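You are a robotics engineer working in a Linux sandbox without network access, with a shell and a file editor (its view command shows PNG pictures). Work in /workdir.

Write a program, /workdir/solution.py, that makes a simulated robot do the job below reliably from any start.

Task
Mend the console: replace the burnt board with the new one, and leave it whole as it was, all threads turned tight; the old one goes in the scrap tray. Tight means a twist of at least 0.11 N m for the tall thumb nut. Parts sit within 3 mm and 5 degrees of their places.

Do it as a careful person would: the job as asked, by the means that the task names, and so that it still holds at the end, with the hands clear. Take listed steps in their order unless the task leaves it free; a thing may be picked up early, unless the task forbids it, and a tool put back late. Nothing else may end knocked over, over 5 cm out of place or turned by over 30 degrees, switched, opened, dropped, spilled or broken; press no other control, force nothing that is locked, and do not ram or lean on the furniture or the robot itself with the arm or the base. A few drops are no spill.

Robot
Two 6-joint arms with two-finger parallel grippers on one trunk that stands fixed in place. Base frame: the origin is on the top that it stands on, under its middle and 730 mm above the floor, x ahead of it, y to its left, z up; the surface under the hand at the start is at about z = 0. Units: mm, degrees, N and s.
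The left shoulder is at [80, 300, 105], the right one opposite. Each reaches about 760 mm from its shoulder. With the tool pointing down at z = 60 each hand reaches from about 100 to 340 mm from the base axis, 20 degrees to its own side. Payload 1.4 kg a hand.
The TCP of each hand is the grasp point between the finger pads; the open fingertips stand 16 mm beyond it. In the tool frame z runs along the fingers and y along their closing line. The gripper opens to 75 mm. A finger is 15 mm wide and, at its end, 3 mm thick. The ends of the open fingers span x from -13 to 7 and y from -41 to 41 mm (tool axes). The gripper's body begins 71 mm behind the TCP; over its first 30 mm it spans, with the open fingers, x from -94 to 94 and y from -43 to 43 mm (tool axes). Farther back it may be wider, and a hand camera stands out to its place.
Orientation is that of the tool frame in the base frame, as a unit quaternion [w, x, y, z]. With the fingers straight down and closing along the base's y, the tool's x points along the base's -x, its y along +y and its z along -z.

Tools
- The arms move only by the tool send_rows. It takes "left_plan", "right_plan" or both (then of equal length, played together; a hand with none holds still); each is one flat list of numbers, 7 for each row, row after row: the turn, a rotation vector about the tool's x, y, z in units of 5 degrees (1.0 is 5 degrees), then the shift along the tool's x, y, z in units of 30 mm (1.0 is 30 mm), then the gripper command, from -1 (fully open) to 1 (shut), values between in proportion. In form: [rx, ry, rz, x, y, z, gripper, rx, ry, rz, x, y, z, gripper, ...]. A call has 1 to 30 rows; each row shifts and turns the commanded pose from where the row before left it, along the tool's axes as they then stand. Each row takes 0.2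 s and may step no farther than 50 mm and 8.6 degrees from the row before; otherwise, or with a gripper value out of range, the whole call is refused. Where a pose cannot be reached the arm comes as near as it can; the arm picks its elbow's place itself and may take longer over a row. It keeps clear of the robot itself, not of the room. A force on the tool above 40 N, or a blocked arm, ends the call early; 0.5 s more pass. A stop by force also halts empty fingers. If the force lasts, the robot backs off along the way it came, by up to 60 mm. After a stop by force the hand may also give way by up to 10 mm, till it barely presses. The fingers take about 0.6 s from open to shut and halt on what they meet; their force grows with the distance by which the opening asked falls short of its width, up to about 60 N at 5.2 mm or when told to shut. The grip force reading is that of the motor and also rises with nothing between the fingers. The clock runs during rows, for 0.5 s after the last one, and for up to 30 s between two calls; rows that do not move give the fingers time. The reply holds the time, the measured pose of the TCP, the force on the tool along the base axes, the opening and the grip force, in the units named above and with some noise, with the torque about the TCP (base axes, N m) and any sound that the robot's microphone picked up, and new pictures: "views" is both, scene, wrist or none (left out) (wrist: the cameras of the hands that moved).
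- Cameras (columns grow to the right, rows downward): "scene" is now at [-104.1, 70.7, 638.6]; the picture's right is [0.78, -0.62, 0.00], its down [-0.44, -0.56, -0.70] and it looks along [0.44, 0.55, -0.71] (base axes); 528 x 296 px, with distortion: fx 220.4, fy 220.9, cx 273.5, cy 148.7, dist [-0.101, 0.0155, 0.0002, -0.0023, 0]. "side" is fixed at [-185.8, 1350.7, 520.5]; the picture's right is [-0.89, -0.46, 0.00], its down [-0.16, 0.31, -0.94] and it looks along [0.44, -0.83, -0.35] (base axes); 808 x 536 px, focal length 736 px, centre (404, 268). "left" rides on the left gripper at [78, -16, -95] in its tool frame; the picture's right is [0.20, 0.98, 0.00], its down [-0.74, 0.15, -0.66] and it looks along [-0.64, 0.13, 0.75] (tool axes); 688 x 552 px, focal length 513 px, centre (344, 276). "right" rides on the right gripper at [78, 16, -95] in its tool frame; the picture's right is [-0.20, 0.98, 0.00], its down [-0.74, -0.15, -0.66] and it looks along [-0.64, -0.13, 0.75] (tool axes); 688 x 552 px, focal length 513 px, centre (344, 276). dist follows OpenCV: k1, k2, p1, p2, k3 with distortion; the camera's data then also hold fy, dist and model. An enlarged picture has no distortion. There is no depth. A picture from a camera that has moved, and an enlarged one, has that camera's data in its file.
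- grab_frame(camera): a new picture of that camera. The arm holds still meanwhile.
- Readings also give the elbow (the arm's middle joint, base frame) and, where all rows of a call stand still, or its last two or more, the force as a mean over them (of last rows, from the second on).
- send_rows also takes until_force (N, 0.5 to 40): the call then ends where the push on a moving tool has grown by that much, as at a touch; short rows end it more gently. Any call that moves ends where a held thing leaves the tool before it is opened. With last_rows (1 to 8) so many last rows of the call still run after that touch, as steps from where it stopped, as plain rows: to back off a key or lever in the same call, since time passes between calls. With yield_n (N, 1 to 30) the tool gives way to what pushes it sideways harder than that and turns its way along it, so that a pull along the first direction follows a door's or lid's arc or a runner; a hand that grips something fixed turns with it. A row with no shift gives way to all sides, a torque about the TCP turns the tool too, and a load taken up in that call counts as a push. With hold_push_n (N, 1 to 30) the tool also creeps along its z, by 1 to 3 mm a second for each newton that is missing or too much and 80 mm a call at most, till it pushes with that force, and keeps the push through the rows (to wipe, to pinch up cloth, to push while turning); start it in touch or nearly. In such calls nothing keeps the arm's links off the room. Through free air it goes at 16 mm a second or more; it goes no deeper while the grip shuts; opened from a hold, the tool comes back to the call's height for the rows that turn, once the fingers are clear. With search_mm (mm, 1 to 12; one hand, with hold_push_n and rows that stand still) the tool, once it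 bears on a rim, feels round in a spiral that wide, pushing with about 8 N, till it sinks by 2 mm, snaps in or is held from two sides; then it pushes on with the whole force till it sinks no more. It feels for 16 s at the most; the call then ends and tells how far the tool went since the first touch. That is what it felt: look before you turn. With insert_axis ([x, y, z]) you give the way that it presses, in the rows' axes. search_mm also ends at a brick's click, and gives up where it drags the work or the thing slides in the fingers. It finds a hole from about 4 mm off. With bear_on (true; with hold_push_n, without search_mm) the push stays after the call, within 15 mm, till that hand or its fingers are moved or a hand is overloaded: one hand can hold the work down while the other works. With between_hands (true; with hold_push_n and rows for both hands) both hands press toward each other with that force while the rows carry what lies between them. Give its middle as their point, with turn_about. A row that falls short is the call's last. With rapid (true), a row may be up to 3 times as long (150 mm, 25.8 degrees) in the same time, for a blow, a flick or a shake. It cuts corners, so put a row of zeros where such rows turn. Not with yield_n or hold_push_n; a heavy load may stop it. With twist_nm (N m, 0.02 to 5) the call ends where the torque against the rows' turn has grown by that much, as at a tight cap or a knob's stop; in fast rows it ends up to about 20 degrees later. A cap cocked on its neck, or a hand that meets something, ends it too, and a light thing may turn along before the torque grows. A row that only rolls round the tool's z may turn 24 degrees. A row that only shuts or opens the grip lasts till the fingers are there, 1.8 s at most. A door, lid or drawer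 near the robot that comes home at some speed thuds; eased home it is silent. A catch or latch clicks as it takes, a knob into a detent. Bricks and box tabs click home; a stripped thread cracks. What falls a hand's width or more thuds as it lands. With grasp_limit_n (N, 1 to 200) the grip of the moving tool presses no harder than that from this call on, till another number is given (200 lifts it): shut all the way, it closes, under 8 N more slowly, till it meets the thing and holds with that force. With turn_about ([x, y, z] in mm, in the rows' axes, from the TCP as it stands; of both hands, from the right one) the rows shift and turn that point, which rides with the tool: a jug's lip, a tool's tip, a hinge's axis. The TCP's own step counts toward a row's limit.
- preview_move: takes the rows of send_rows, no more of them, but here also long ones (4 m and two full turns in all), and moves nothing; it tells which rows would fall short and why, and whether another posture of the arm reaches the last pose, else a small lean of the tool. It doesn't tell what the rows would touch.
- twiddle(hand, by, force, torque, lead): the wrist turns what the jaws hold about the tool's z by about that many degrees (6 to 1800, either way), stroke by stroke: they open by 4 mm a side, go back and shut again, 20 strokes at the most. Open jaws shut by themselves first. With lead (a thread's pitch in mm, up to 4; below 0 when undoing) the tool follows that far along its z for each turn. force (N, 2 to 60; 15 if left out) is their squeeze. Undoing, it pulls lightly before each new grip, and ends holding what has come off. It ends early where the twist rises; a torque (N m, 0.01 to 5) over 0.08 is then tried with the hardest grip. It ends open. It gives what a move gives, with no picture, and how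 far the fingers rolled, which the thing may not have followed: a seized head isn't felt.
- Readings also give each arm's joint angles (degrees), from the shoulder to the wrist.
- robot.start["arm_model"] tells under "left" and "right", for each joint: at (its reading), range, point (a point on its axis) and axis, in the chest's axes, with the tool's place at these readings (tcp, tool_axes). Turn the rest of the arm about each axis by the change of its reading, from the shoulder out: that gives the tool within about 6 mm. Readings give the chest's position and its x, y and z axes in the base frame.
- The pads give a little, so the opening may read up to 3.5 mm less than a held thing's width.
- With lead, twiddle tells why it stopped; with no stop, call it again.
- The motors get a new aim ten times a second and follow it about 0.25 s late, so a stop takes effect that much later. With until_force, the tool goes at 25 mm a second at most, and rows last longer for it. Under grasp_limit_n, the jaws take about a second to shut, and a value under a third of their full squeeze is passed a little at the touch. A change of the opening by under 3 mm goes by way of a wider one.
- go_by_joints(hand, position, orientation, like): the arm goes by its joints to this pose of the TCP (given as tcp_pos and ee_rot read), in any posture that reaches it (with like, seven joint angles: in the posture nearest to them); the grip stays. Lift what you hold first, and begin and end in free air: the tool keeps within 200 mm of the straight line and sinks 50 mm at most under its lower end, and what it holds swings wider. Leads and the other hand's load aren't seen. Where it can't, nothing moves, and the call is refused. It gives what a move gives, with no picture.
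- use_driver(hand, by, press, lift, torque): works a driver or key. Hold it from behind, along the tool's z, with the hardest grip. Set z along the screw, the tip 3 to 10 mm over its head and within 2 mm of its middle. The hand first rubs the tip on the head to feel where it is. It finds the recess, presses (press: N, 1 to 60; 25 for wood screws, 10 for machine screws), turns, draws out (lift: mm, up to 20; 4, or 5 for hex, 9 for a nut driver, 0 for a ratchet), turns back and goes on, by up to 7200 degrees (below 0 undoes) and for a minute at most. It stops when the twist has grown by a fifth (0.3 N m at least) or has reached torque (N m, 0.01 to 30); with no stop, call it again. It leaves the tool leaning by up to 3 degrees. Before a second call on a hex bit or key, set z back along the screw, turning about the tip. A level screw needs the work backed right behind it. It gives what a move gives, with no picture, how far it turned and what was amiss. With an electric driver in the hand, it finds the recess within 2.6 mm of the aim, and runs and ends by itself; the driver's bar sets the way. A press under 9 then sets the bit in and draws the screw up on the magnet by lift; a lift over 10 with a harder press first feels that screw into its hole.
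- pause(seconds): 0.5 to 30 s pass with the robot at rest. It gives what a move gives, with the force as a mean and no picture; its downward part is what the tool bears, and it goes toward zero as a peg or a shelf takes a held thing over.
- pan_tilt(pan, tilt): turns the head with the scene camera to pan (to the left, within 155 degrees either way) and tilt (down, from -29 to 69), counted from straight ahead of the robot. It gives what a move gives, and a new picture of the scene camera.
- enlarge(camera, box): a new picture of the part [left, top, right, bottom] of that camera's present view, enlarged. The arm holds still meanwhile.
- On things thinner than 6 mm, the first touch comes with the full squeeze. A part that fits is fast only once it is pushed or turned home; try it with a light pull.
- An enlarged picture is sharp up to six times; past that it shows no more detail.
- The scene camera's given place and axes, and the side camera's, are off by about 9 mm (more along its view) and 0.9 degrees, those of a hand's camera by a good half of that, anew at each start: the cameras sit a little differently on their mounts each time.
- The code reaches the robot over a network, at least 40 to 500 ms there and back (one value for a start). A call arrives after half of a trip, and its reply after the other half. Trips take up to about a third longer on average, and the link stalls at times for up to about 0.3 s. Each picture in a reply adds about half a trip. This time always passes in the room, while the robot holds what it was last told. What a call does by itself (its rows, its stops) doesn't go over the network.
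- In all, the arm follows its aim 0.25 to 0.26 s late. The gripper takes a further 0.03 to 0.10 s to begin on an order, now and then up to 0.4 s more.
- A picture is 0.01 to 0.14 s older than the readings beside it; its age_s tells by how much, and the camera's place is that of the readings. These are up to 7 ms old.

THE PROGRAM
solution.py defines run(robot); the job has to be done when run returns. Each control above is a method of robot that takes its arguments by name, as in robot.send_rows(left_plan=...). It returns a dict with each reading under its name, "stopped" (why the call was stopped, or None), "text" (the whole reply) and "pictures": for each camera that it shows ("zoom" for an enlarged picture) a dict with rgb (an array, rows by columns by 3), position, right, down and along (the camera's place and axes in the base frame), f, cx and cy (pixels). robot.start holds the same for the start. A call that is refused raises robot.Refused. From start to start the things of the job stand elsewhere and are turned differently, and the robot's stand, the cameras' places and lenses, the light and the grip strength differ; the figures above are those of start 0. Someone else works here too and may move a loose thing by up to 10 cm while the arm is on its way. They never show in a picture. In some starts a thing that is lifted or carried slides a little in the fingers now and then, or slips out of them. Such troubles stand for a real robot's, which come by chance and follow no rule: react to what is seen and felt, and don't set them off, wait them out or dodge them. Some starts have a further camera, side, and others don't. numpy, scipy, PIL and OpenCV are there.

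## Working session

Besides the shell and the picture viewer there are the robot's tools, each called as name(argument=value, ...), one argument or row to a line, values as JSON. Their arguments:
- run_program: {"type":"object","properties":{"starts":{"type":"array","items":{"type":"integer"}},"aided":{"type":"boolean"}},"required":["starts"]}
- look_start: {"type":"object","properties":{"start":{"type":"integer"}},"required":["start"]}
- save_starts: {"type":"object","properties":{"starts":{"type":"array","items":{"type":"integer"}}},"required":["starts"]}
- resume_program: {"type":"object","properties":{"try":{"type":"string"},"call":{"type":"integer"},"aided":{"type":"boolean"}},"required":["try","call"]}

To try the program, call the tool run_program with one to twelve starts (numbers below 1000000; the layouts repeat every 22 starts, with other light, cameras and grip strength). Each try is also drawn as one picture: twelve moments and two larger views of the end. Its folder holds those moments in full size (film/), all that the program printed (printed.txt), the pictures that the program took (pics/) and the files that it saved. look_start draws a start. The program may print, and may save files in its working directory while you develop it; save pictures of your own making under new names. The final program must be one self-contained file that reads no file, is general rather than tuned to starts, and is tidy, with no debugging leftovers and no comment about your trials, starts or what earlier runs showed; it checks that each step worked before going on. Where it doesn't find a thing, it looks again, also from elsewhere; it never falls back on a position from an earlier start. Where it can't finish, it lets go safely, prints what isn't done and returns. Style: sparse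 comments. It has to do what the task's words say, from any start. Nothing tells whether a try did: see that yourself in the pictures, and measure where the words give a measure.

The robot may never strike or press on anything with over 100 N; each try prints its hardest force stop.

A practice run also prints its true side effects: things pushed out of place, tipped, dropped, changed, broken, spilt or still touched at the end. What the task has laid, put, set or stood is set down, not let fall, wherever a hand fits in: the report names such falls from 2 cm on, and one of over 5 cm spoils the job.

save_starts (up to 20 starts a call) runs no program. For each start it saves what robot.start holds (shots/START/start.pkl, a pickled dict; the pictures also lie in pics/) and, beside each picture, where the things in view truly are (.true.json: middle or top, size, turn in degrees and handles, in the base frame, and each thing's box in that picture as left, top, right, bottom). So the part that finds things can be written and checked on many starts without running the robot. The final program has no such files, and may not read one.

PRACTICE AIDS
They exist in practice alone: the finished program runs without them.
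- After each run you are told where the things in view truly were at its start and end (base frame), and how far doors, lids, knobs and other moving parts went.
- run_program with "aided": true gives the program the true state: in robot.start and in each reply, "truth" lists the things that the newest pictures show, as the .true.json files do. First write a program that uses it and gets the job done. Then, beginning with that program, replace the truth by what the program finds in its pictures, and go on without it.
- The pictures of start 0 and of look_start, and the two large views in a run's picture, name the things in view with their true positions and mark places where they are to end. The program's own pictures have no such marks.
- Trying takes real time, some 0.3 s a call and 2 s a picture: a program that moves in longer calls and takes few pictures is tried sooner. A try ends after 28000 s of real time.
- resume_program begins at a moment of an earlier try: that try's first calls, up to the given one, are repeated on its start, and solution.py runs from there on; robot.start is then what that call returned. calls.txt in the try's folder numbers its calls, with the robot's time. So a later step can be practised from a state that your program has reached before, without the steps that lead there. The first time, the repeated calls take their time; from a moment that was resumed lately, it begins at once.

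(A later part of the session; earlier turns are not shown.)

View /workdir/view/a.png

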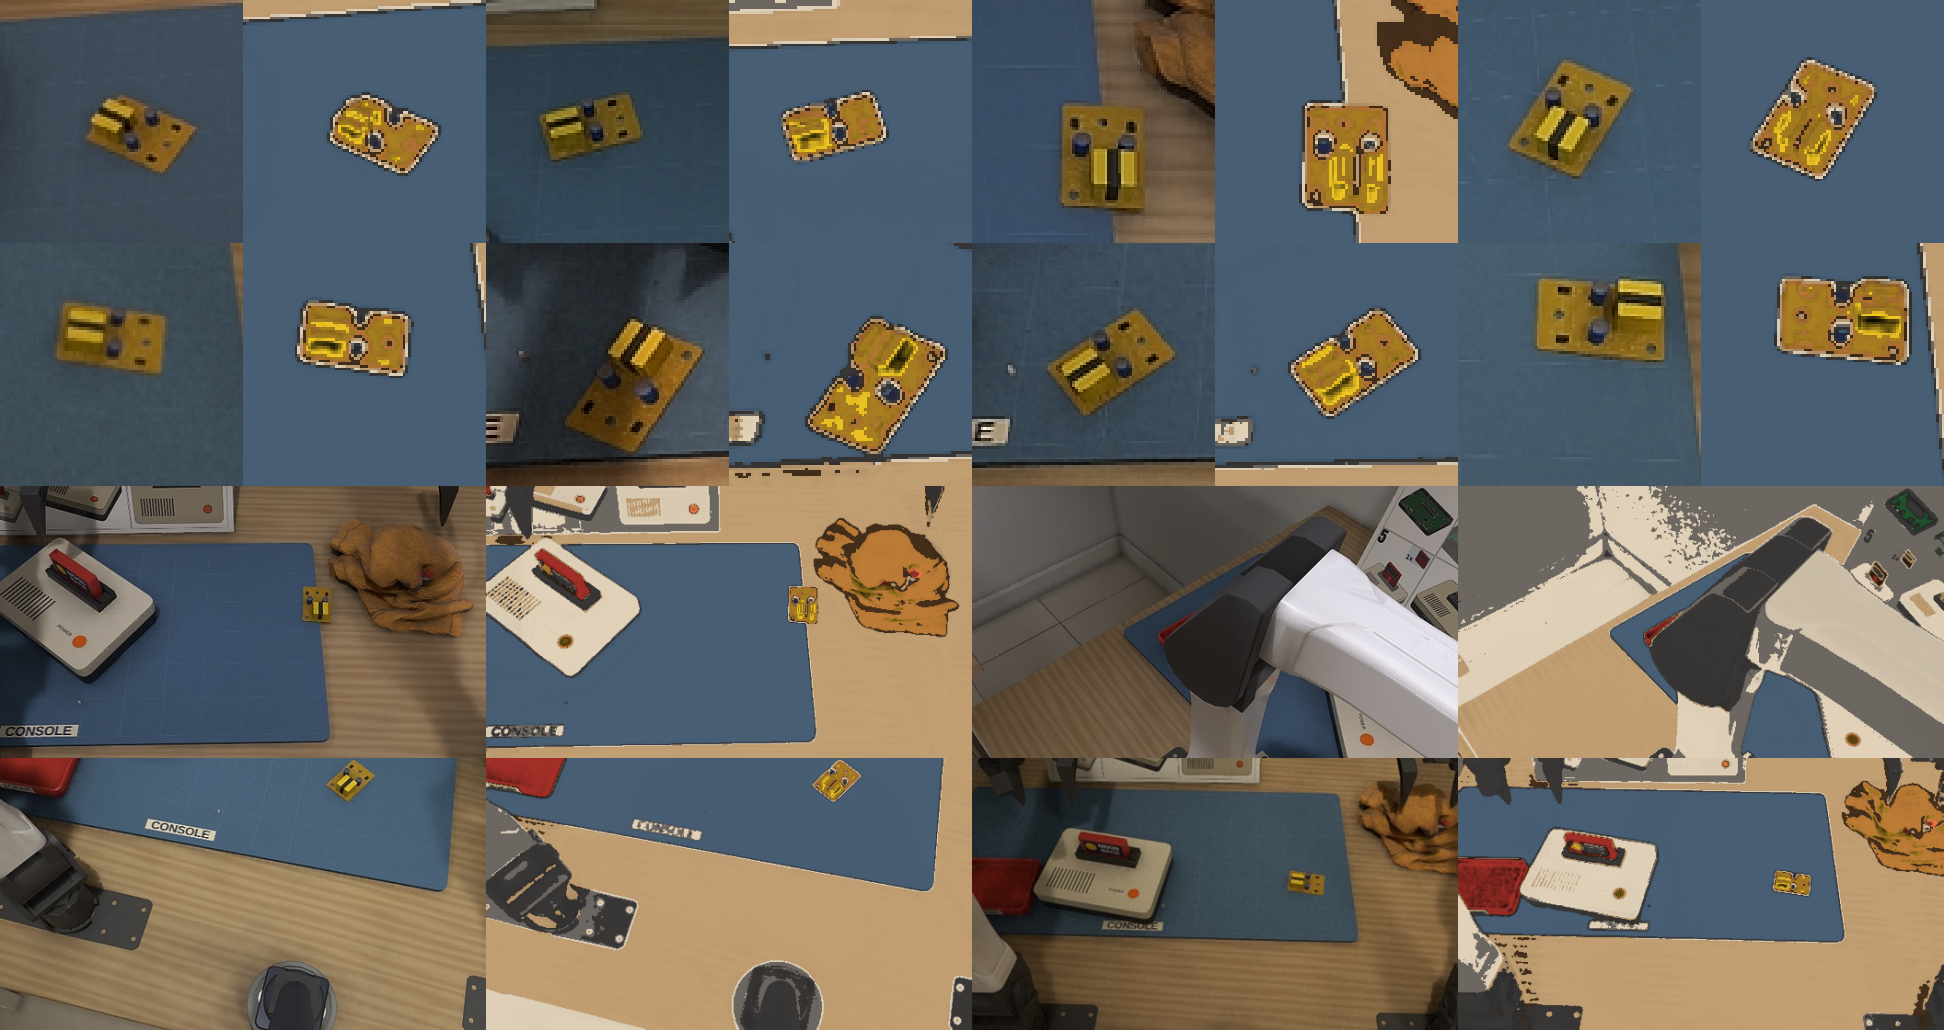

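```bash
cd /workdir && ls && wc -l src/*.py
```

```text
__pycache__
pics
runs
shots
solution.py
src
start0
tools
view
   55 src/00_geo.py
  102 src/10_solids.py
  248 src/20_view.py
   66 src/30_models.py
  224 src/40_arm.py
  248 src/50_bench.py
   92 src/60_job.py
 1035 total
```

```bash
cd /workdir && cat src/00_geo.py src/10_solids.py src/20_view.py
```

```text
import cv2
import numpy as np
from scipy.linalg import eigvalsh
from scipy.ndimage import distance_transform_edt
from scipy.spatial import ConvexHull
from scipy.spatial.transform import Rotation

inv = np.linalg.inv
norm = np.linalg.norm
DOWN = np.diag([-1.0, 1.0, -1.0, 1.0])


def twist(v):
    """Transform from a shift (mm) and a rotation vector (degrees)."""
    T = np.eye(4)
    T[:3, :3] = Rotation.from_rotvec(np.radians(v[3:])).as_matrix()
    T[:3, 3] = v[:3]
    return T


def untwist(T):
    return np.r_[T[:3, 3], np.degrees(Rotation.from_matrix(T[:3, :3]).as_rotvec())]


def at(x=0.0, y=0.0, z=0.0, yaw=0.0):
    return twist(np.array([x, y, z, 0, 0, yaw], float))


def apply(T, points):
    return np.asarray(points, float) @ T[:3, :3].T + T[:3, 3]


def gap_between(A, B):
    """Shift and turn, in base axes, that lead from pose A to pose B."""
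    return np.r_[B[:3, 3] - A[:3, 3], untwist(B @ inv(A))[3:]]


def yaw_of(T):
    return np.degrees(np.arctan2(T[1, 0], T[0, 0]))


def tilt_of(T):
    return np.degrees(np.arccos(np.clip(T[2, 2], -1, 1)))


def wrap(angle):
    return (angle + 180) % 360 - 180


def level(T):
    return at(*T[:3, 3], yaw_of(T))


def lattice(*ranges):
    return np.stack(np.meshgrid(*ranges, indexing='ij'), -1).reshape(-1, len(ranges))


# Shapes and colours

# Red, green, blue in full light, and the share of that light in the deepest shadow
COLOURS = {
    'mat': (72, 95, 117, 0.2), 'wood': (195, 160, 115, 0.25), 'green': (42, 110, 60, 0.15),
    'cream': (225, 210, 185, 0.33), 'red': (165, 48, 41, 0.2), 'orange': (235, 122, 69, 0.4),
    'yellow': (243, 200, 36, 0.3), 'amber': (170, 128, 34, 0.22), 'dark': (58, 56, 55, 0.12),
    'blue': (35, 45, 105, 0.3), 'navy': (40, 42, 66, 0.4), 'grey': (110, 104, 98, 0.55),
    'brown': (70, 48, 28, 0.25), 'ochre': (190, 125, 55, 0.25),
}
NAMES = list(COLOURS)
TO_FEATURES = np.array([[0.15, 0.15, 0.15], [0.707, 0, -0.707], [-0.408, 0.816, -0.408]], np.float32)


def features(rgb):
    """A damped log brightness and two log colour ratios."""
    return np.log(np.asarray(rgb, np.float32) + 6) @ TO_FEATURES.T


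PALETTE = features([c[:3] for c in COLOURS.values()])
SHADES = features([np.outer(np.geomspace(c[3], 1.25, 6), c[:3]) for c in COLOURS.values()]).swapaxes(0, 1)


class Solid:
    """A convex body between two rings of corners."""

    def __init__(self, low, high, colour, edged=True):
        corners = np.r_[low, high]
        self.planes = np.unique(ConvexHull(corners).equations.round(6), axis=0)
        self.middle = corners.mean(0)
        self.radius = norm(corners - self.middle, axis=1).max()
        self.colour, self.corners = NAMES.index(colour), corners
        self.edges = []
        if edged:
            self.edges = [*zip(high, np.roll(high, 1, 0))]
            if norm(high[0] - low[0]) > 0.5:
                self.edges += [*zip(low, high), *zip(low, np.roll(low, 1, 0))]


def ring(x0, x1, y0, y1, z, r=0.0):
    if not r:
        return np.array([[x1, y1, z], [x0, y1, z], [x0, y0, z], [x1, y0, z]], float)
    centres = ring(x0 + r, x1 - r, y0 + r, y1 - r, z)
    angles = np.radians(np.arange(4)[:, None] * 90 + np.linspace(0, 90, 5 if r > 4 else 3))
    return (centres[:, None] + r * np.stack([np.cos(angles), np.sin(angles), 0 * angles], 2)).reshape(-1, 3)


def circle(x, y, r, z):
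    angles = np.radians(np.arange(0, 360, 15 if r > 3 else 30))
    r *= 1.006 if r > 3 else 1.023
    return np.c_[x + r * np.cos(angles), y + r * np.sin(angles), 0 * angles + z]


def box(x0, x1, y0, y1, z0, z1, colour, r=0.0, edged=True):
    return Solid(ring(x0, x1, y0, y1, z0, r), ring(x0, x1, y0, y1, z1, r), colour, edged)


def disc(x, y, r, z0, z1, colour, edged=True):
    return Solid(circle(x, y, r, z0), circle(x, y, r, z1), colour, edged)


class Shape:
    """Solids, the first of which gives the main colour, with sample points along their edges."""

    def __init__(self, solids, spacing=2.0):
        self.solids = solids
        self.corners = np.concatenate([s.corners for s in solids])
        samples = []
        for index, solid in enumerate(solids):
            for a, b in solid.edges:
                length = norm(b - a)
                if length > 0.05:
                    n = max(1, round(length / spacing))
                    along = (np.arange(n)[:, None] + 0.5) / n
                    samples.append(np.c_[a + along * (b - a), np.tile([*(b - a) / length, index], (n, 1))])
        samples = np.concatenate(samples)
        self.points, self.tangents, self.owners = samples[:, :3], samples[:, 3:6], samples[:, 6].astype(int)


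def cast(rays, placed):
    """First hits of unit rays from the camera on (shape, pose in the camera) pairs."""
    n = len(rays)
    depth, normal = np.full(n, 1e6), np.zeros((n, 3))
    colour, item, owner = np.full((3, n), -1)
    for number, (shape, pose) in enumerate(placed):
        eye, ways = inv(pose)[:3, 3], rays @ pose[:3, :3]
        for index, solid in enumerate(shape.solids):
            offset = solid.middle - eye
            near = np.flatnonzero((ways @ offset) ** 2 > offset @ offset - solid.radius ** 2)
            if not len(near):
                continue
            slope = ways[near] @ solid.planes[:, :3].T + 1e-12
            reach = -(solid.planes[:, :3] @ eye + solid.planes[:, 3]) / slope
            entries = np.where(slope < 0, reach, -1e9)
            entry = entries.max(1)
            hit = (entry < np.where(slope > 0, reach, 1e9).min(1)) & (entry > 0) & (entry < depth[near])
            near = near[hit]
            depth[near], colour[near], item[near], owner[near] = entry[hit], solid.colour, number, index
            normal[near] = solid.planes[entries[hit].argmax(1), :3] @ pose[:3, :3].T
    return depth, normal, colour, item, owner


# Seeing

def camera_pose(picture):
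    T = np.eye(4)
    T[:3, :3] = Rotation.from_matrix(np.c_[picture['right'], picture['down'], picture['along']]).as_matrix()
    T[:3, 3] = picture['position']
    return T


class View:
    """One picture, white-balanced on the mat, with the camera's pose in the base frame."""

    def __init__(self, picture, pose=None):
        self.rgb, self.f = picture['rgb'], picture['f']
        self.centre = np.array([picture['cx'], picture['cy']]) - 0.5
        self.size = np.array(self.rgb.shape[1::-1])
        self.pose = camera_pose(picture) if pose is None else pose
        self.features = cv2.GaussianBlur(features(self.rgb), (0, 0), 0.9)
        self.hidden = np.zeros(self.rgb.shape[:2], bool)
        self.likeness = self.classify()
        self.ground = np.argmax([self.blurred(name, 25) for name in NAMES[:3]], 0).ravel()

    def classify(self):
        flat = self.features.reshape(-1, 3)
        mat = flat[(flat[:, 0] > 1.75) & (flat[:, 1] < -0.1) & (abs(flat[:, 2] - 0.03) < 0.12)]
        tint = np.median(mat, 0) - PALETTE[0] if len(mat) > 0.02 * len(flat) else np.array([0, 0.05, 0])
        flat = flat - (tint * [0, 1, 1]).astype(np.float32)
        cost = np.min([(shade ** 2).sum(1)[:, None] - 2 * shade @ flat.T for shade in SHADES], 0) + (flat ** 2).sum(1)
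        return np.exp((0.75 * cost.min(0) - cost) / 0.025)

    def blurred(self, name, width):
        return cv2.blur(self.likeness[NAMES.index(name)].reshape(self.hidden.shape), (width, width))

    def hide(self, shape, pose, margin=4):
        cover = np.zeros(self.hidden.shape, np.uint8)
        for solid in shape.solids:
            outline = np.clip(self.project(apply(pose, solid.corners)), -9000, 9000).astype(np.int32)
            cv2.fillConvexPoly(cover, cv2.convexHull(outline), 1)
        self.hidden = self.hidden | (cv2.dilate(cover, np.ones((2 * margin + 1,) * 2)) > 0)

    def project(self, points):
        return points[..., :2] / np.maximum(points[..., 2:], 1) * self.f + self.centre

    def rays(self, pixels):
        rays = np.c_[(pixels - self.centre) / self.f, np.ones(len(pixels))]
        return rays / norm(rays, axis=1)[:, None]

    def place(self, pixels):
        """Flat pixel numbers, and whether the picture shows the room there."""
        x, y = pixels[..., 0] + 0.5, pixels[..., 1] + 0.5
        inside = (x > 2) & (x < self.size[0] - 2) & (y > 2) & (y < self.size[1] - 2)
        number = (y.astype(int) * self.size[0] + x.astype(int)) * inside
        return number, inside & ~self.hidden.ravel()[number]

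    def shows(self, pixels):
        return self.place(pixels)[1]


class Probes:
    """Points on and around the first placed shape, in its frame, with the colours expected there."""

    def __init__(self, view, placed, most=40):
        shape, pose = placed[0]
        pixels = np.clip(view.project(apply(pose, shape.corners)), -60, view.size + 60)
        low, high = pixels.min(0), pixels.max(0)
        cell = max(np.sqrt(np.prod(high - low)) / 26, 0.7)
        xs, ys = (np.arange(a - 3.3 * cell, b + 3.3 * cell, cell) for a, b in zip(low, high))
        rays = view.rays(lattice(xs, ys))
        depth, _, colour, item, _ = cast(rays, placed)
        away, (i, j) = distance_transform_edt((item != 0).reshape(len(xs), -1), return_indices=True)
        depth = np.where(item < 0, depth[(i * len(ys) + j).ravel()], depth)
        index, weights = [], []
        for kind in np.unique(colour):
            group = np.flatnonzero((colour == kind) & (away.ravel() < 3.1))
            if len(group):
                index.append(group[np.linspace(0, len(group) - 1, min(most, len(group))).astype(int)])
                weights.append(np.full(len(index[-1]), len(group) ** 0.6 / len(index[-1])))
        index, weights = np.concatenate(index), np.concatenate(weights)
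        self.view, self.weights = view, weights / weights.sum()
        self.points = apply(inv(pose), rays[index] * np.minimum(depth[index], 3000)[:, None])
        self.around = colour[index] < 0
        self.colours = np.where(self.around, shape.solids[0].colour, colour[index])

    def score(self, points):
        """From 0 to 1 for each set of the points, given in the camera; unseen ones count as 0.4."""
        number, shown = self.view.place(self.view.project(points))
        like = self.view.likeness[self.colours, number]
        return np.where(shown, np.where(self.around, 1 - like, like), 0.4) @ self.weights


def along_with(placed, pose):
    change = pose @ inv(placed[0][1])
    return [(shape, change @ old) for shape, old in placed]


def sweep(view, placed, reach, turn, count=3):
    """The best few poses within reach (mm) and turn (degrees) of the given one, in its own plane."""
    shape, pose = placed[0]
    size = np.ptp(shape.corners[:, :2], axis=0).mean()
    step = size / 11
    shifts = lattice(*[np.arange(-(reach // step), reach // step + 1) * step] * 2, [0.0])
    middles = view.project(apply(pose, shifts))
    number, shown = view.place(middles)
    width = int(size * view.f / pose[2, 3]) + 1
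    likely = view.blurred(NAMES[shape.solids[0].colour], width).ravel()[number] > 0.12
    shifts = shifts[np.where(shown, likely, ((middles > -width / 2) & (middles < view.size + width / 2)).all(1))]
    if not len(shifts):
        return []
    yaws = np.arange(-(turn // 15), turn // 15 + (turn < 180)) * 15
    moves = (shifts @ pose[:3, :3].T)[:, None].astype(np.float32)
    scores = []
    for yaw in yaws:
        turned = pose @ at(yaw=yaw)
        probes = Probes(view, along_with(placed, turned), 16)
        scores.append(probes.score(apply(turned, probes.points).astype(np.float32) + moves))
    scores, found = np.array(scores), []
    for _ in range(count):
        i, j = np.unravel_index(scores.argmax(), scores.shape)
        if scores[i, j] > 0.42:
            found.append(pose @ at(*shifts[j], yaws[i]))
        scores[np.ix_(abs(wrap(yaws - yaws[i])) < 50, norm(shifts - shifts[j], axis=1) < 0.4 * size)] = 0
    return found


def fit_colours(view, placed, spread):
    """Improves the first shape's pose by sampling; spread says how far it may be off, along its own axes."""
    random, start = np.random.default_rng(0), placed[0][1]
    mean, variance = np.zeros(6), np.eye(6)
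    for _ in range(2):
        probes = Probes(view, along_with(placed, start @ twist(mean * spread)))
        for _ in range(5):
            trials = random.multivariate_normal(mean, variance, 300)
            moves = trials * spread
            points = probes.points @ Rotation.from_rotvec(-np.radians(moves[:, 3:])).as_matrix() + moves[:, None, :3]
            scores = probes.score(apply(start, points))
            best = np.argsort(0.004 * (trials ** 2).sum(1) - scores)[:30]
            mean, variance = trials[best].mean(0), 1.3 * np.cov(trials[best].T) + 0.1 * variance
    return start @ twist(mean * spread), scores[best].mean()


def visible_edges(view, placed):
    """The first shape's edge points that the view should show, each with the colour step across it."""
    shape, pose = placed[0]
    points = apply(pose, shape.points)
    pixels = view.project(points)
    ahead = view.project(points + 0.1 * shape.tangents @ pose[:3, :3].T) - pixels
    keep = np.flatnonzero(view.shows(pixels) & (norm(ahead, axis=1) > 1e-4))
    across = (ahead[keep] / norm(ahead[keep], axis=1)[:, None])[:, ::-1] * [1, -1]
    sides = np.r_[pixels[keep] + 1.5 * across, pixels[keep] - 1.5 * across]
    depth, normal, colour, item, owner = (a.reshape(2, len(keep), *a.shape[1:]) for a in cast(view.rays(sides), placed))
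    colour = np.where(item < 0, view.ground[view.place(pixels[keep])[0]], colour)
    beyond = depth - norm(points[keep], axis=1)
    own = ((item == 0) & (owner == shape.owners[keep]) & (abs(beyond) < 3)).any(0) & (beyond > -3).all(0)
    up = np.where(item < 0, 1, normal @ view.pose[2, :3])
    shaded = PALETTE[colour] + np.log(0.5 + 0.5 * np.clip(up, 0, 1))[..., None] * [0.45, 0, 0]
    crease = (colour[0] == colour[1]) & ((normal[0] * normal[1]).sum(1) < 0.5) & (colour[0] != NAMES.index('dark'))
    good = own & ((colour[0] != colour[1]) | crease)
    step = np.where(crease[:, None], 0, shaded[0] - shaded[1])
    return keep[good], across[good], step[good]


def find_edges(view, pixels, across, step, reach):
    """The three strongest fitting edges along each normal: offsets (px) and strengths."""
    offsets = np.arange(-reach - 2, reach + 3)
    line = (pixels[:, None] + offsets[:, None] * across[:, None]).astype(np.float32)
    profile = cv2.remap(view.features, line[..., 0], line[..., 1], cv2.INTER_LINEAR, borderMode=cv2.BORDER_REPLICATE)
    slope = profile[:, 2:] - profile[:, :-2]
    size = norm(step, axis=1)[:, None]
    coloured = np.einsum('nsc,nc->ns', slope, step) / np.maximum(size, 0.3) ** 2
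    score = np.where(size > 0, coloured, abs(slope[..., 0]) / 0.4)
    left, mid, right = score[:, :-2], score[:, 1:-1], score[:, 2:]
    peaks = np.where((mid > left) & (mid >= right) & (mid > 0.07) & view.shows(line[:, 2:-2]), mid, 0)
    best = np.argsort(-peaks, 1)[:, :3]
    fine = offsets[2:-2] + (left - right) / np.minimum(2 * (left - 2 * mid + right), -1e-6)
    return np.take_along_axis(fine, best, 1), np.minimum(np.take_along_axis(peaks, best, 1), 0.35) / 0.35


def pixel_jacobian(view, pose, points):
    """Pixels per mm and degree of a small motion in the points' own frame."""
    x, y, z = apply(pose, points).T
    lens = np.array([[z ** 0, 0 * z, -x / z], [0 * z, z ** 0, -y / z]]).transpose(2, 0, 1)
    shift = view.f / z[:, None, None] * lens @ pose[:3, :3]
    return np.concatenate([shift, np.radians(np.cross(points[:, None], shift))], 2)


def fit_edges(view, placed, spread, expected=None, reaches=(12, 6, 3)):
    """Sharpens the first shape's pose; gives it with the share of its edges that were met, in the worst direction."""
    shape, pose = placed[0]
    expected = pose if expected is None else expected
    stiffness = np.diag(1 / np.square(spread, dtype=float))
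    for reach in reaches:
        index, across, step = visible_edges(view, along_with(placed, pose))
        if len(index) < 12:
            return pose, 0.0
        points = shape.points[index]
        origin = view.project(apply(pose, points))
        offsets, strengths = find_edges(view, origin, across, step, reach)
        for scale in np.geomspace(0.6 * reach, max(0.8, 0.2 * reach), 6):
            misses = offsets - ((view.project(apply(pose, points)) - origin) * across).sum(1)[:, None]
            weights = strengths / (1 + (misses / scale) ** 2) ** 2
            pick = np.arange(len(index)), weights.argmax(1)
            miss, weight = misses[pick], weights[pick] * 0.3 / scale
            J = np.einsum('nk,nkj->nj', across, pixel_jacobian(view, pose, points))
            pull = J.T * weight @ miss - stiffness @ untwist(inv(expected) @ pose)
            pose = pose @ twist(np.linalg.solve(J.T * weight @ J + stiffness, pull))
    met = (abs(miss) < 1.3) & (strengths[pick] > 0)
    flat = J[:, :2] / (norm(J[:, :3], axis=1)[:, None] + 1e-6)
    shares = eigvalsh(flat[met].T @ flat[met], flat.T @ flat + np.eye(2))
    return pose, shares.min()


def locate(view, placed, spread, reach=0):
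    """The first shape's pose near the given one, or within reach of it and turned any way; None if it isn't there."""
    guess = placed[0][1]

    def starts():
        yield guess, guess
        rough = fit_colours(view, placed, spread)[0]
        yield rough, guess
        for far in sweep(view, placed, reach, 180) if reach else []:
            yield fit_colours(view, along_with(placed, far), spread)[0], far
        for way in np.radians(np.arange(0, 720, 45)):
            yield rough @ at(*spread[:2] * [np.cos(way), np.sin(way)] * (1 + way // 6.28)), guess

    best, best_share = None, 0.5
    for count, (start, expected) in enumerate(starts()):
        pose, share = fit_edges(view, along_with(placed, start), spread, expected)
        if share > best_share:
            probes = Probes(view, along_with(placed, pose))
            if probes.score(apply(pose, probes.points)) > 0.45:
                best, best_share = pose, share
        if count and best_share > 0.75:
            break
    return best, best_share


def locate_fingers(view, fingers, nominal):
    """The tool's pose in its own camera, from a picture of the open fingers."""
    index, across, step = visible_edges(view, [(fingers, nominal)])
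    light = cv2.GaussianBlur(view.features[..., 0], (0, 0), 2.5)
    slope = np.dstack([cv2.Sobel(light, -1, 1, 0), cv2.Sobel(light, -1, 0, 1)]) / 8
    shifts = lattice(np.arange(-12, 12.1, 0.8), np.arange(-12, 12.1, 0.8), np.arange(-21, 21.1, 1.5))
    pixels = view.project(apply(nominal, fingers.points[index]) + shifts[:, None])
    x, y = np.clip(pixels, 0, view.size - 1).round().astype(int).T
    scores = np.clip((slope[y, x] * (across * np.sign(step[:, :1]))[:, None]).sum(2), -0.005, 0.015).mean(0)
    return fit_edges(view, [(fingers, at(*shifts[scores.argmax()]) @ nominal)], [5, 5, 5, 0.35, 0.35, 0.35], reaches=(10, 6, 3, 2))
```

```bash
cd /workdir && cat src/30_models.py src/40_arm.py
```

```text
# What the things look like, each in its own frame with z = 0 at its foot

def finger_shape(gap):
    sections = [(16, -4.8, 0, 2.7), (-9.75, -26.6, 0.53, 7.26), (-46, -60.4, 3.15, 22.3),
                (-53, -67, 3.3, 25), (-70, -70, 3.3, 27)]
    solids = []
    for side in (-1, 1):
        rings = [ring(back, 7, side * (gap / 2 + inner), side * (gap / 2 + outer), z) for z, back, inner, outer in sections]
        solids += [Solid(rings[k + 1], rings[k], 'dark', edged=k < 2) for k in range(4)]
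    return Shape(solids)


def base_shape():
    rims = [ring(-95 + d, 95 - d, -68 + d, 68 - d, z, 11.7 - d) for z in (8.55, 23.3) for d in (0, 3.2)]
    solids = [box(-95, 95, -68, 68, 0, 8.4, 'dark', 11.7), box(-93, 93, -66, 66, 1, 8.55, 'green', 11, edged=False)]
    for k in range(len(rims[0])):
        low, high = (np.array([out[k - 1], out[k], ins[k], ins[k - 1]]) for out, ins in (rims[:2], rims[2:]))
        solids.append(Solid(low, high, 'dark'))
    for s in (-1, 1):
        solids += [box(s * 50, s * 75.6, t * 62.3, t * 64.8, 8.55, 29, 'dark') for t in (-1, 1)]
        solids += [box(s * 89.3, s * 91.8, -6, 6, 8.55, 29, 'dark'),
                   box(-37.9, 37.9, 24 + s * 7.5, 24 + s * 10.7, 8.55, 21.8, 'dark'),
                   box(s * 38.3, s * 41.5, 18, 30, 8.55, 21.8, 'dark')]
    solids += [box(-38.5, 38.5, 16.5, 31.5, 8.55, 11.9, 'dark', edged=False),
               box(-31.5, 31.5, 22.5, 25.5, 11.9, 11.92, 'amber')]
    chips = [(-68.7, -54.9, 39.1, 48.4), (55, 64.8, 43.6, 51.8), (22, 37.8, -31.2, -12.9),
             (55.9, 67.8, -16.8, -7.4), (55.9, 67.8, -38.7, -29.3), (21.5, 30.4, -50.4, -44.2)]
    return Shape(solids + [box(*chip, 8.55, 8.57, 'dark') for chip in chips])


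def shell_shape():
    return Shape([box(-95, 95, -68, 68, 0, 20, 'cream', 11.5), box(-50, 50, 8, 40, 20, 33.8, 'dark'),
                  disc(62, -38, 9, 20, 20.02, 'orange')])


def cartridge_shape():
    def on_front(outline, depth, colour):
        flat = outline[:, [0, 2, 1]]
        return Solid(flat - [0, 7, 0], flat - [0, 7 + depth, 0], colour)
    return Shape([box(-38.2, 38.2, -7, 7, 0, 77.8, 'red'), on_front(ring(-31.9, 31.9, 47.4, 74.8, 0), 0.03, 'navy'),
                  on_front(circle(-20.5, 61.3, 8.6, 0), 0.06, 'yellow')])


def board_shape(burnt):
    solids = [box(-30, 30, -20, 20, 0, 1.6, 'amber', 2.4),
              box(-26, -5.8, -14.3, 6, 1.6, 15.6, 'brown' if burnt else 'yellow', 1.5),
              box(-26.3, -5.6, -6.7, -1.45, 1.6, 15.7, 'dark'),
              disc(20, 0, 2.15, 1.6, 1.62, 'mat', edged=not burnt), disc(-24, 14, 2.25, 1.6, 1.62, 'mat', edged=not burnt)]
    for side in (-1, 1):
        sound = side > 0 or not burnt
        solids += [disc(2, 11 * side, 4.3, 1.6, 12.3, 'blue' if sound else 'dark', sound),
                   disc(2, 11 * side, 3.25, 12.3, 12.32, 'grey', sound),
                   box(15.4, 21, 14 * side - 2.2, 14 * side + 2.2, 1.6, 1.64, 'dark', edged=sound)]
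    if burnt:
        solids.append(disc(8, -7, 12, 1.6, 1.61, 'brown', edged=False))
    return Shape(solids, 1.5)


def nut_shape():
    return Shape([disc(0, 0, 9.15, 13, 22, 'amber'), disc(0, 0, 5.7, 0, 13, 'amber'), disc(0, 0, 1.75, 22, 22.02, 'dark')], 1.5)


def tray_shape():
    return Shape([Solid(ring(-63, 63, -47, 47, 0, 11), ring(-65, 65, -50, 50, 22, 12), 'red')], 3)


# Moving

JOINTS = [0, 1, 3, 4, 5, 6]
FRICTION = np.array([0.3, 1.0, 0.85, 0.7, 0.45, 0.55])
MOUNTS = {'left': [78.1, -16.4, -94.5, -34.31, -28.0, 74.72], 'right': [78.1, 16.4, -94.5, -29.46, -36.24, 96.82]}
UP = np.array([0, 0, 1.0])


class Trouble(Exception):
    pass


def raised(T, height):
    return at(z=height) @ T


class Arm:
    """One soft arm. Its aim runs ahead of each joint by a learnt lead, and its readings are bent to match what it sees."""

    def __init__(self, robot, hand):
        self.robot, self.hand = robot, hand
        model = robot.start['arm_model'][hand]
        chest = np.array(robot.start['chest position'])
        self.zero = np.array(model['at'])[JOINTS]
        self.range = np.array(model['range'])[JOINTS].T
        self.points = np.array(model['point'])[JOINTS] + chest
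        self.axes = np.array(model['axis'])[JOINTS]
        self.axes /= norm(self.axes, axis=1)[:, None]
        self.flange = at(*model['tcp'] + chest)
        self.flange[:3, :3] = Rotation.from_matrix(np.array(model['tool_axes']).T).as_matrix()
        self.leads = np.array([FRICTION, -FRICTION])
        self.bend, self.bend_doubt = np.zeros(3), 3.0
        self.opening, self.squeeze, self.held = 75.0, 200, None
        self.note(robot.start)
        self.aim, self.homed = self.q.copy(), False

    def fk(self, q, jacobian=False):
        T, axes, points = np.eye(4), [], []
        turns = Rotation.from_rotvec(self.axes * np.radians(q - self.zero)[:, None]).as_matrix()
        for point, axis, turn in zip(self.points, self.axes, turns):
            axes.append(T[:3, :3] @ axis)
            points.append(apply(T, point))
            step = np.eye(4)
            step[:3, :3], step[:3, 3] = turn, point - turn @ point
            T = T @ step
        T = T @ self.flange
        if jacobian:
            return T, np.c_[np.radians(np.cross(axes, T[:3, 3] - np.array(points))), axes].T
        return T

    def ik(self, T, seed):
        """Joint angles for a reading; out of reach, the tool leans rather than falls short."""
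        low, high = self.range + [[2], [-2]]
        q, weight = np.clip(seed, low, high), np.array([1, 1, 1, 0.3, 0.3, 0.3])
        for _ in range(40):
            now, J = self.fk(q, True)
            J, error = J * weight[:, None], gap_between(now, T) * weight
            free = np.ones(6, bool)
            for _ in range(2):
                step = np.linalg.solve((J * free).T @ (J * free) + 1e-3 * np.eye(6), (J * free).T @ error)
                free &= ~(((q <= low) & (step < 0)) | ((q >= high) & (step > 0)))
            q = np.clip(q + step * min(1, 15 / max(abs(step).max(), 1e-9)), low, high)
            if abs(step).max() < 0.003:
                break
        return q

    def polar(self, T):
        x, y = T[:2, 3] - self.points[0, :2]
        return np.hypot(x, y), np.degrees(np.arctan2(y, x))

    def around(self, radius, bearing, z, roll=0):
        return at(*self.points[0, :2], z, bearing) @ at(radius, yaw=roll) @ DOWN

    def bent(self, T, sign=1):
        turn = twist(np.r_[0, 0, 0, sign * apply(at(yaw=self.polar(T)[1]), self.bend)])
        return at(*T[:3, 3]) @ turn @ at(*-T[:3, 3]) @ T

    def level_by(self, pose):
        """Takes the tilt out of the readings that makes this level thing look askew."""
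        error = np.degrees(np.cross(pose[:3, 2], UP))
        self.bend = self.bend + apply(at(yaw=-self.polar(self.reading)[1]), error)

    @property
    def tool(self):
        return self.bent(self.reading)

    def posture(self, T):
        bearing = self.polar(T)[1]
        roll = wrap(yaw_of(T @ DOWN) - bearing)
        return self.ik(self.bent(T, -1), np.array([-bearing, 15, 95, 65, 90, roll]))

    def miss(self, T):
        return norm(gap_between(self.bent(self.fk(self.posture(T))), T))

    def note(self, reply):
        w, x, y, z = reply[self.hand + '_ee_rot']
        self.reading = at(*reply[self.hand + '_tcp_pos'])
        self.reading[:3, :3] = Rotation.from_quat([x, y, z, w]).as_matrix()
        q = np.array(reply[self.hand + '_joint angles'])[JOINTS]
        now, J = self.fk(q, True)
        self.q = q + np.linalg.solve(J.T @ J + 0.3 * np.eye(6), J.T @ gap_between(now, self.reading))
        self.gap = reply[self.hand + '_finger_gap']
        self.force = np.array(reply.get(self.hand + '_mean force', reply[self.hand + '_ft_force']))
        self.torque = reply[self.hand + '_moment'][2]
        self.stopped, self.heard = reply.get('stopped'), reply.get('heard')

    def home(self):
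        """Calibrates the hand's camera and puts the robot's aim where this program takes it to be."""
        nominal, fingers = inv(twist(np.array(MOUNTS[self.hand]))), finger_shape(self.gap)
        best = 0
        for radius in (300, 250, 200):
            T = self.around(radius, self.polar(self.reading)[1], 150)
            x, y, z, w = Rotation.from_matrix(T[:3, :3]).as_quat().tolist()
            self.note(self.robot.go_by_joints(hand=self.hand, position=T[:3, 3].tolist(), orientation=[w, x, y, z]))
            self.aim = self.ik(T, self.q)
            pose, share = locate_fingers(View(self.picture()), fingers, nominal)
            if share > best:
                best, self.mount = share, inv(pose)
            if best > 0.85:
                break
        if best < 0.5:
            raise Trouble(f'the {self.hand} camera does not show the fingers')
        self.homed = True

    def picture(self):
        return self.robot.grab_frame(camera=self.hand)['pictures'][self.hand]

    def look(self):
        view = View(self.picture(), self.tool @ self.mount)
        view.hide(finger_shape(self.gap), inv(self.mount))
        view.hidden[-40:] = True
        return view

    def play(self, aims, rapid=False, **options):
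        rows, limit = [], np.array([48, 8.4]) * (3 if rapid else 1)
        for aim in np.clip(aims, self.range[0] + 0.3, self.range[1] - 0.3):
            whole = gap_between(self.fk(self.aim), self.fk(aim))
            parts = int(1.1 * (norm(whole.reshape(2, 3), axis=1) / limit).max()) + 1
            for q in np.linspace(self.aim, aim, parts + 1)[1:]:
                step = untwist(inv(self.fk(self.aim)) @ self.fk(q))
                rows.append([*step[3:] / 5, *step[:3] / 30, 1 - self.opening / 37.5])
                self.aim = q
        for first in range(0, len(rows), 30):
            plan = {self.hand + '_plan': np.ravel(rows[first:first + 30]).tolist()}
            self.note(self.robot.send_rows(**plan, views='none', rapid=rapid, **options))
            if self.stopped:
                self.aim = self.q.copy()
                return

    def follow(self, path, learn=0.7, rest=0, **options):
        """Runs through joint angles, leading each joint by its friction."""
        there, way, aims = self.q, np.zeros(6), []
        aim = np.clip(self.aim, self.q + self.leads[1], self.q + self.leads[0])
        for q in path:
            up, down = q > there + 0.06, q < there - 0.06
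            aim = np.select([up, down], q + self.leads, aim)
            there, way = np.where(up | down, q, there), np.select([up, down], [1, -1], way)
            aims.append(aim)
        if len(aims) == 1:
            aims.insert(0, (self.aim + aim) / 2)
        self.play(aims + [aim] * rest, **options)
        self.lesson = np.clip(there - self.q, -0.8, 0.8) * np.where([way > 0, way < 0], 1, 0.4 * abs(way))
        self.learn(learn * (not self.stopped))

    def learn(self, share):
        leads = self.leads + share * self.lesson
        self.leads = np.clip(leads.mean(0), -1, 1) + np.clip((leads[0] - leads[1]) / 2, 0.5 * FRICTION, 1.4 * FRICTION) * [[1], [-1]]

    def line(self, poses, step=30, turn=6.5):
        """Joint angles through the poses: straight over short ways, else swinging round the shoulder at an even height."""
        path, start = [], self.q
        for end in map(self.posture, poses):
            A, B = self.fk(start), self.fk(end)
            shift, swing = B[:3, 3] - A[:3, 3], end - start
            turning = max(norm(gap_between(A, B)[3:]), abs(swing[5] - swing[0]))
            count = int(max(norm(shift) / step, turning / turn)) + 1
            axes = slice(0, 3) if norm(shift[:2]) < 60 else slice(2, 3)
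            for share in np.arange(1, count + 1) / count:
                T = self.fk(start + share * swing)
                T[axes, 3] = (A[:3, 3] + share * shift)[axes]
                path.append(self.ik(T, start + share * swing))
            start = end
        return path

    def go(self, *poses, step=30, **options):
        self.follow(self.line(poses, step), **options)

    def settle(self, T, within=1.0, tries=4):
        goal = self.posture(T)
        for _ in range(tries):
            error = gap_between(self.reading, self.fk(goal))
            if norm(error[:2]) < within and abs(error[2]) < 2 * within and norm(error[3:]) < within:
                return
            self.follow([goal])

    def grip(self, opening, squeeze=None):
        options = {}
        if squeeze and squeeze != self.squeeze:
            self.squeeze = options['grasp_limit_n'] = squeeze
        self.opening = opening
        self.play([self.aim] * 2, **options)

    def relax(self):
        self.play([self.q + self.leads.mean(0)] * 2)

    def push(self, depth, step=3):
        """Aims below (above, if negative) where the tool is, and so presses with about 0.8 N for each mm it is kept from."""
        T = self.tool
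        self.follow(self.line([raised(T, -depth)], step), learn=0, rest=3)
        return T[2, 3] - self.tool[2, 3]

    def touch(self, T, beyond=8, step=3):
        """Sinks toward a pose until something bears the tool; tells how far above the pose that is, or None."""
        height = self.tool[2, 3] - T[2, 3]
        while height > -beyond:
            height -= step
            self.follow([self.posture(raised(T, height))], learn=0, rest=2)
            above = self.tool[2, 3] - T[2, 3]
            if self.stopped or (above - height > 2.5 and self.force[2] > 2.5):
                return above
            self.learn(0.5 * (self.force[2] < 2))
        return None
```

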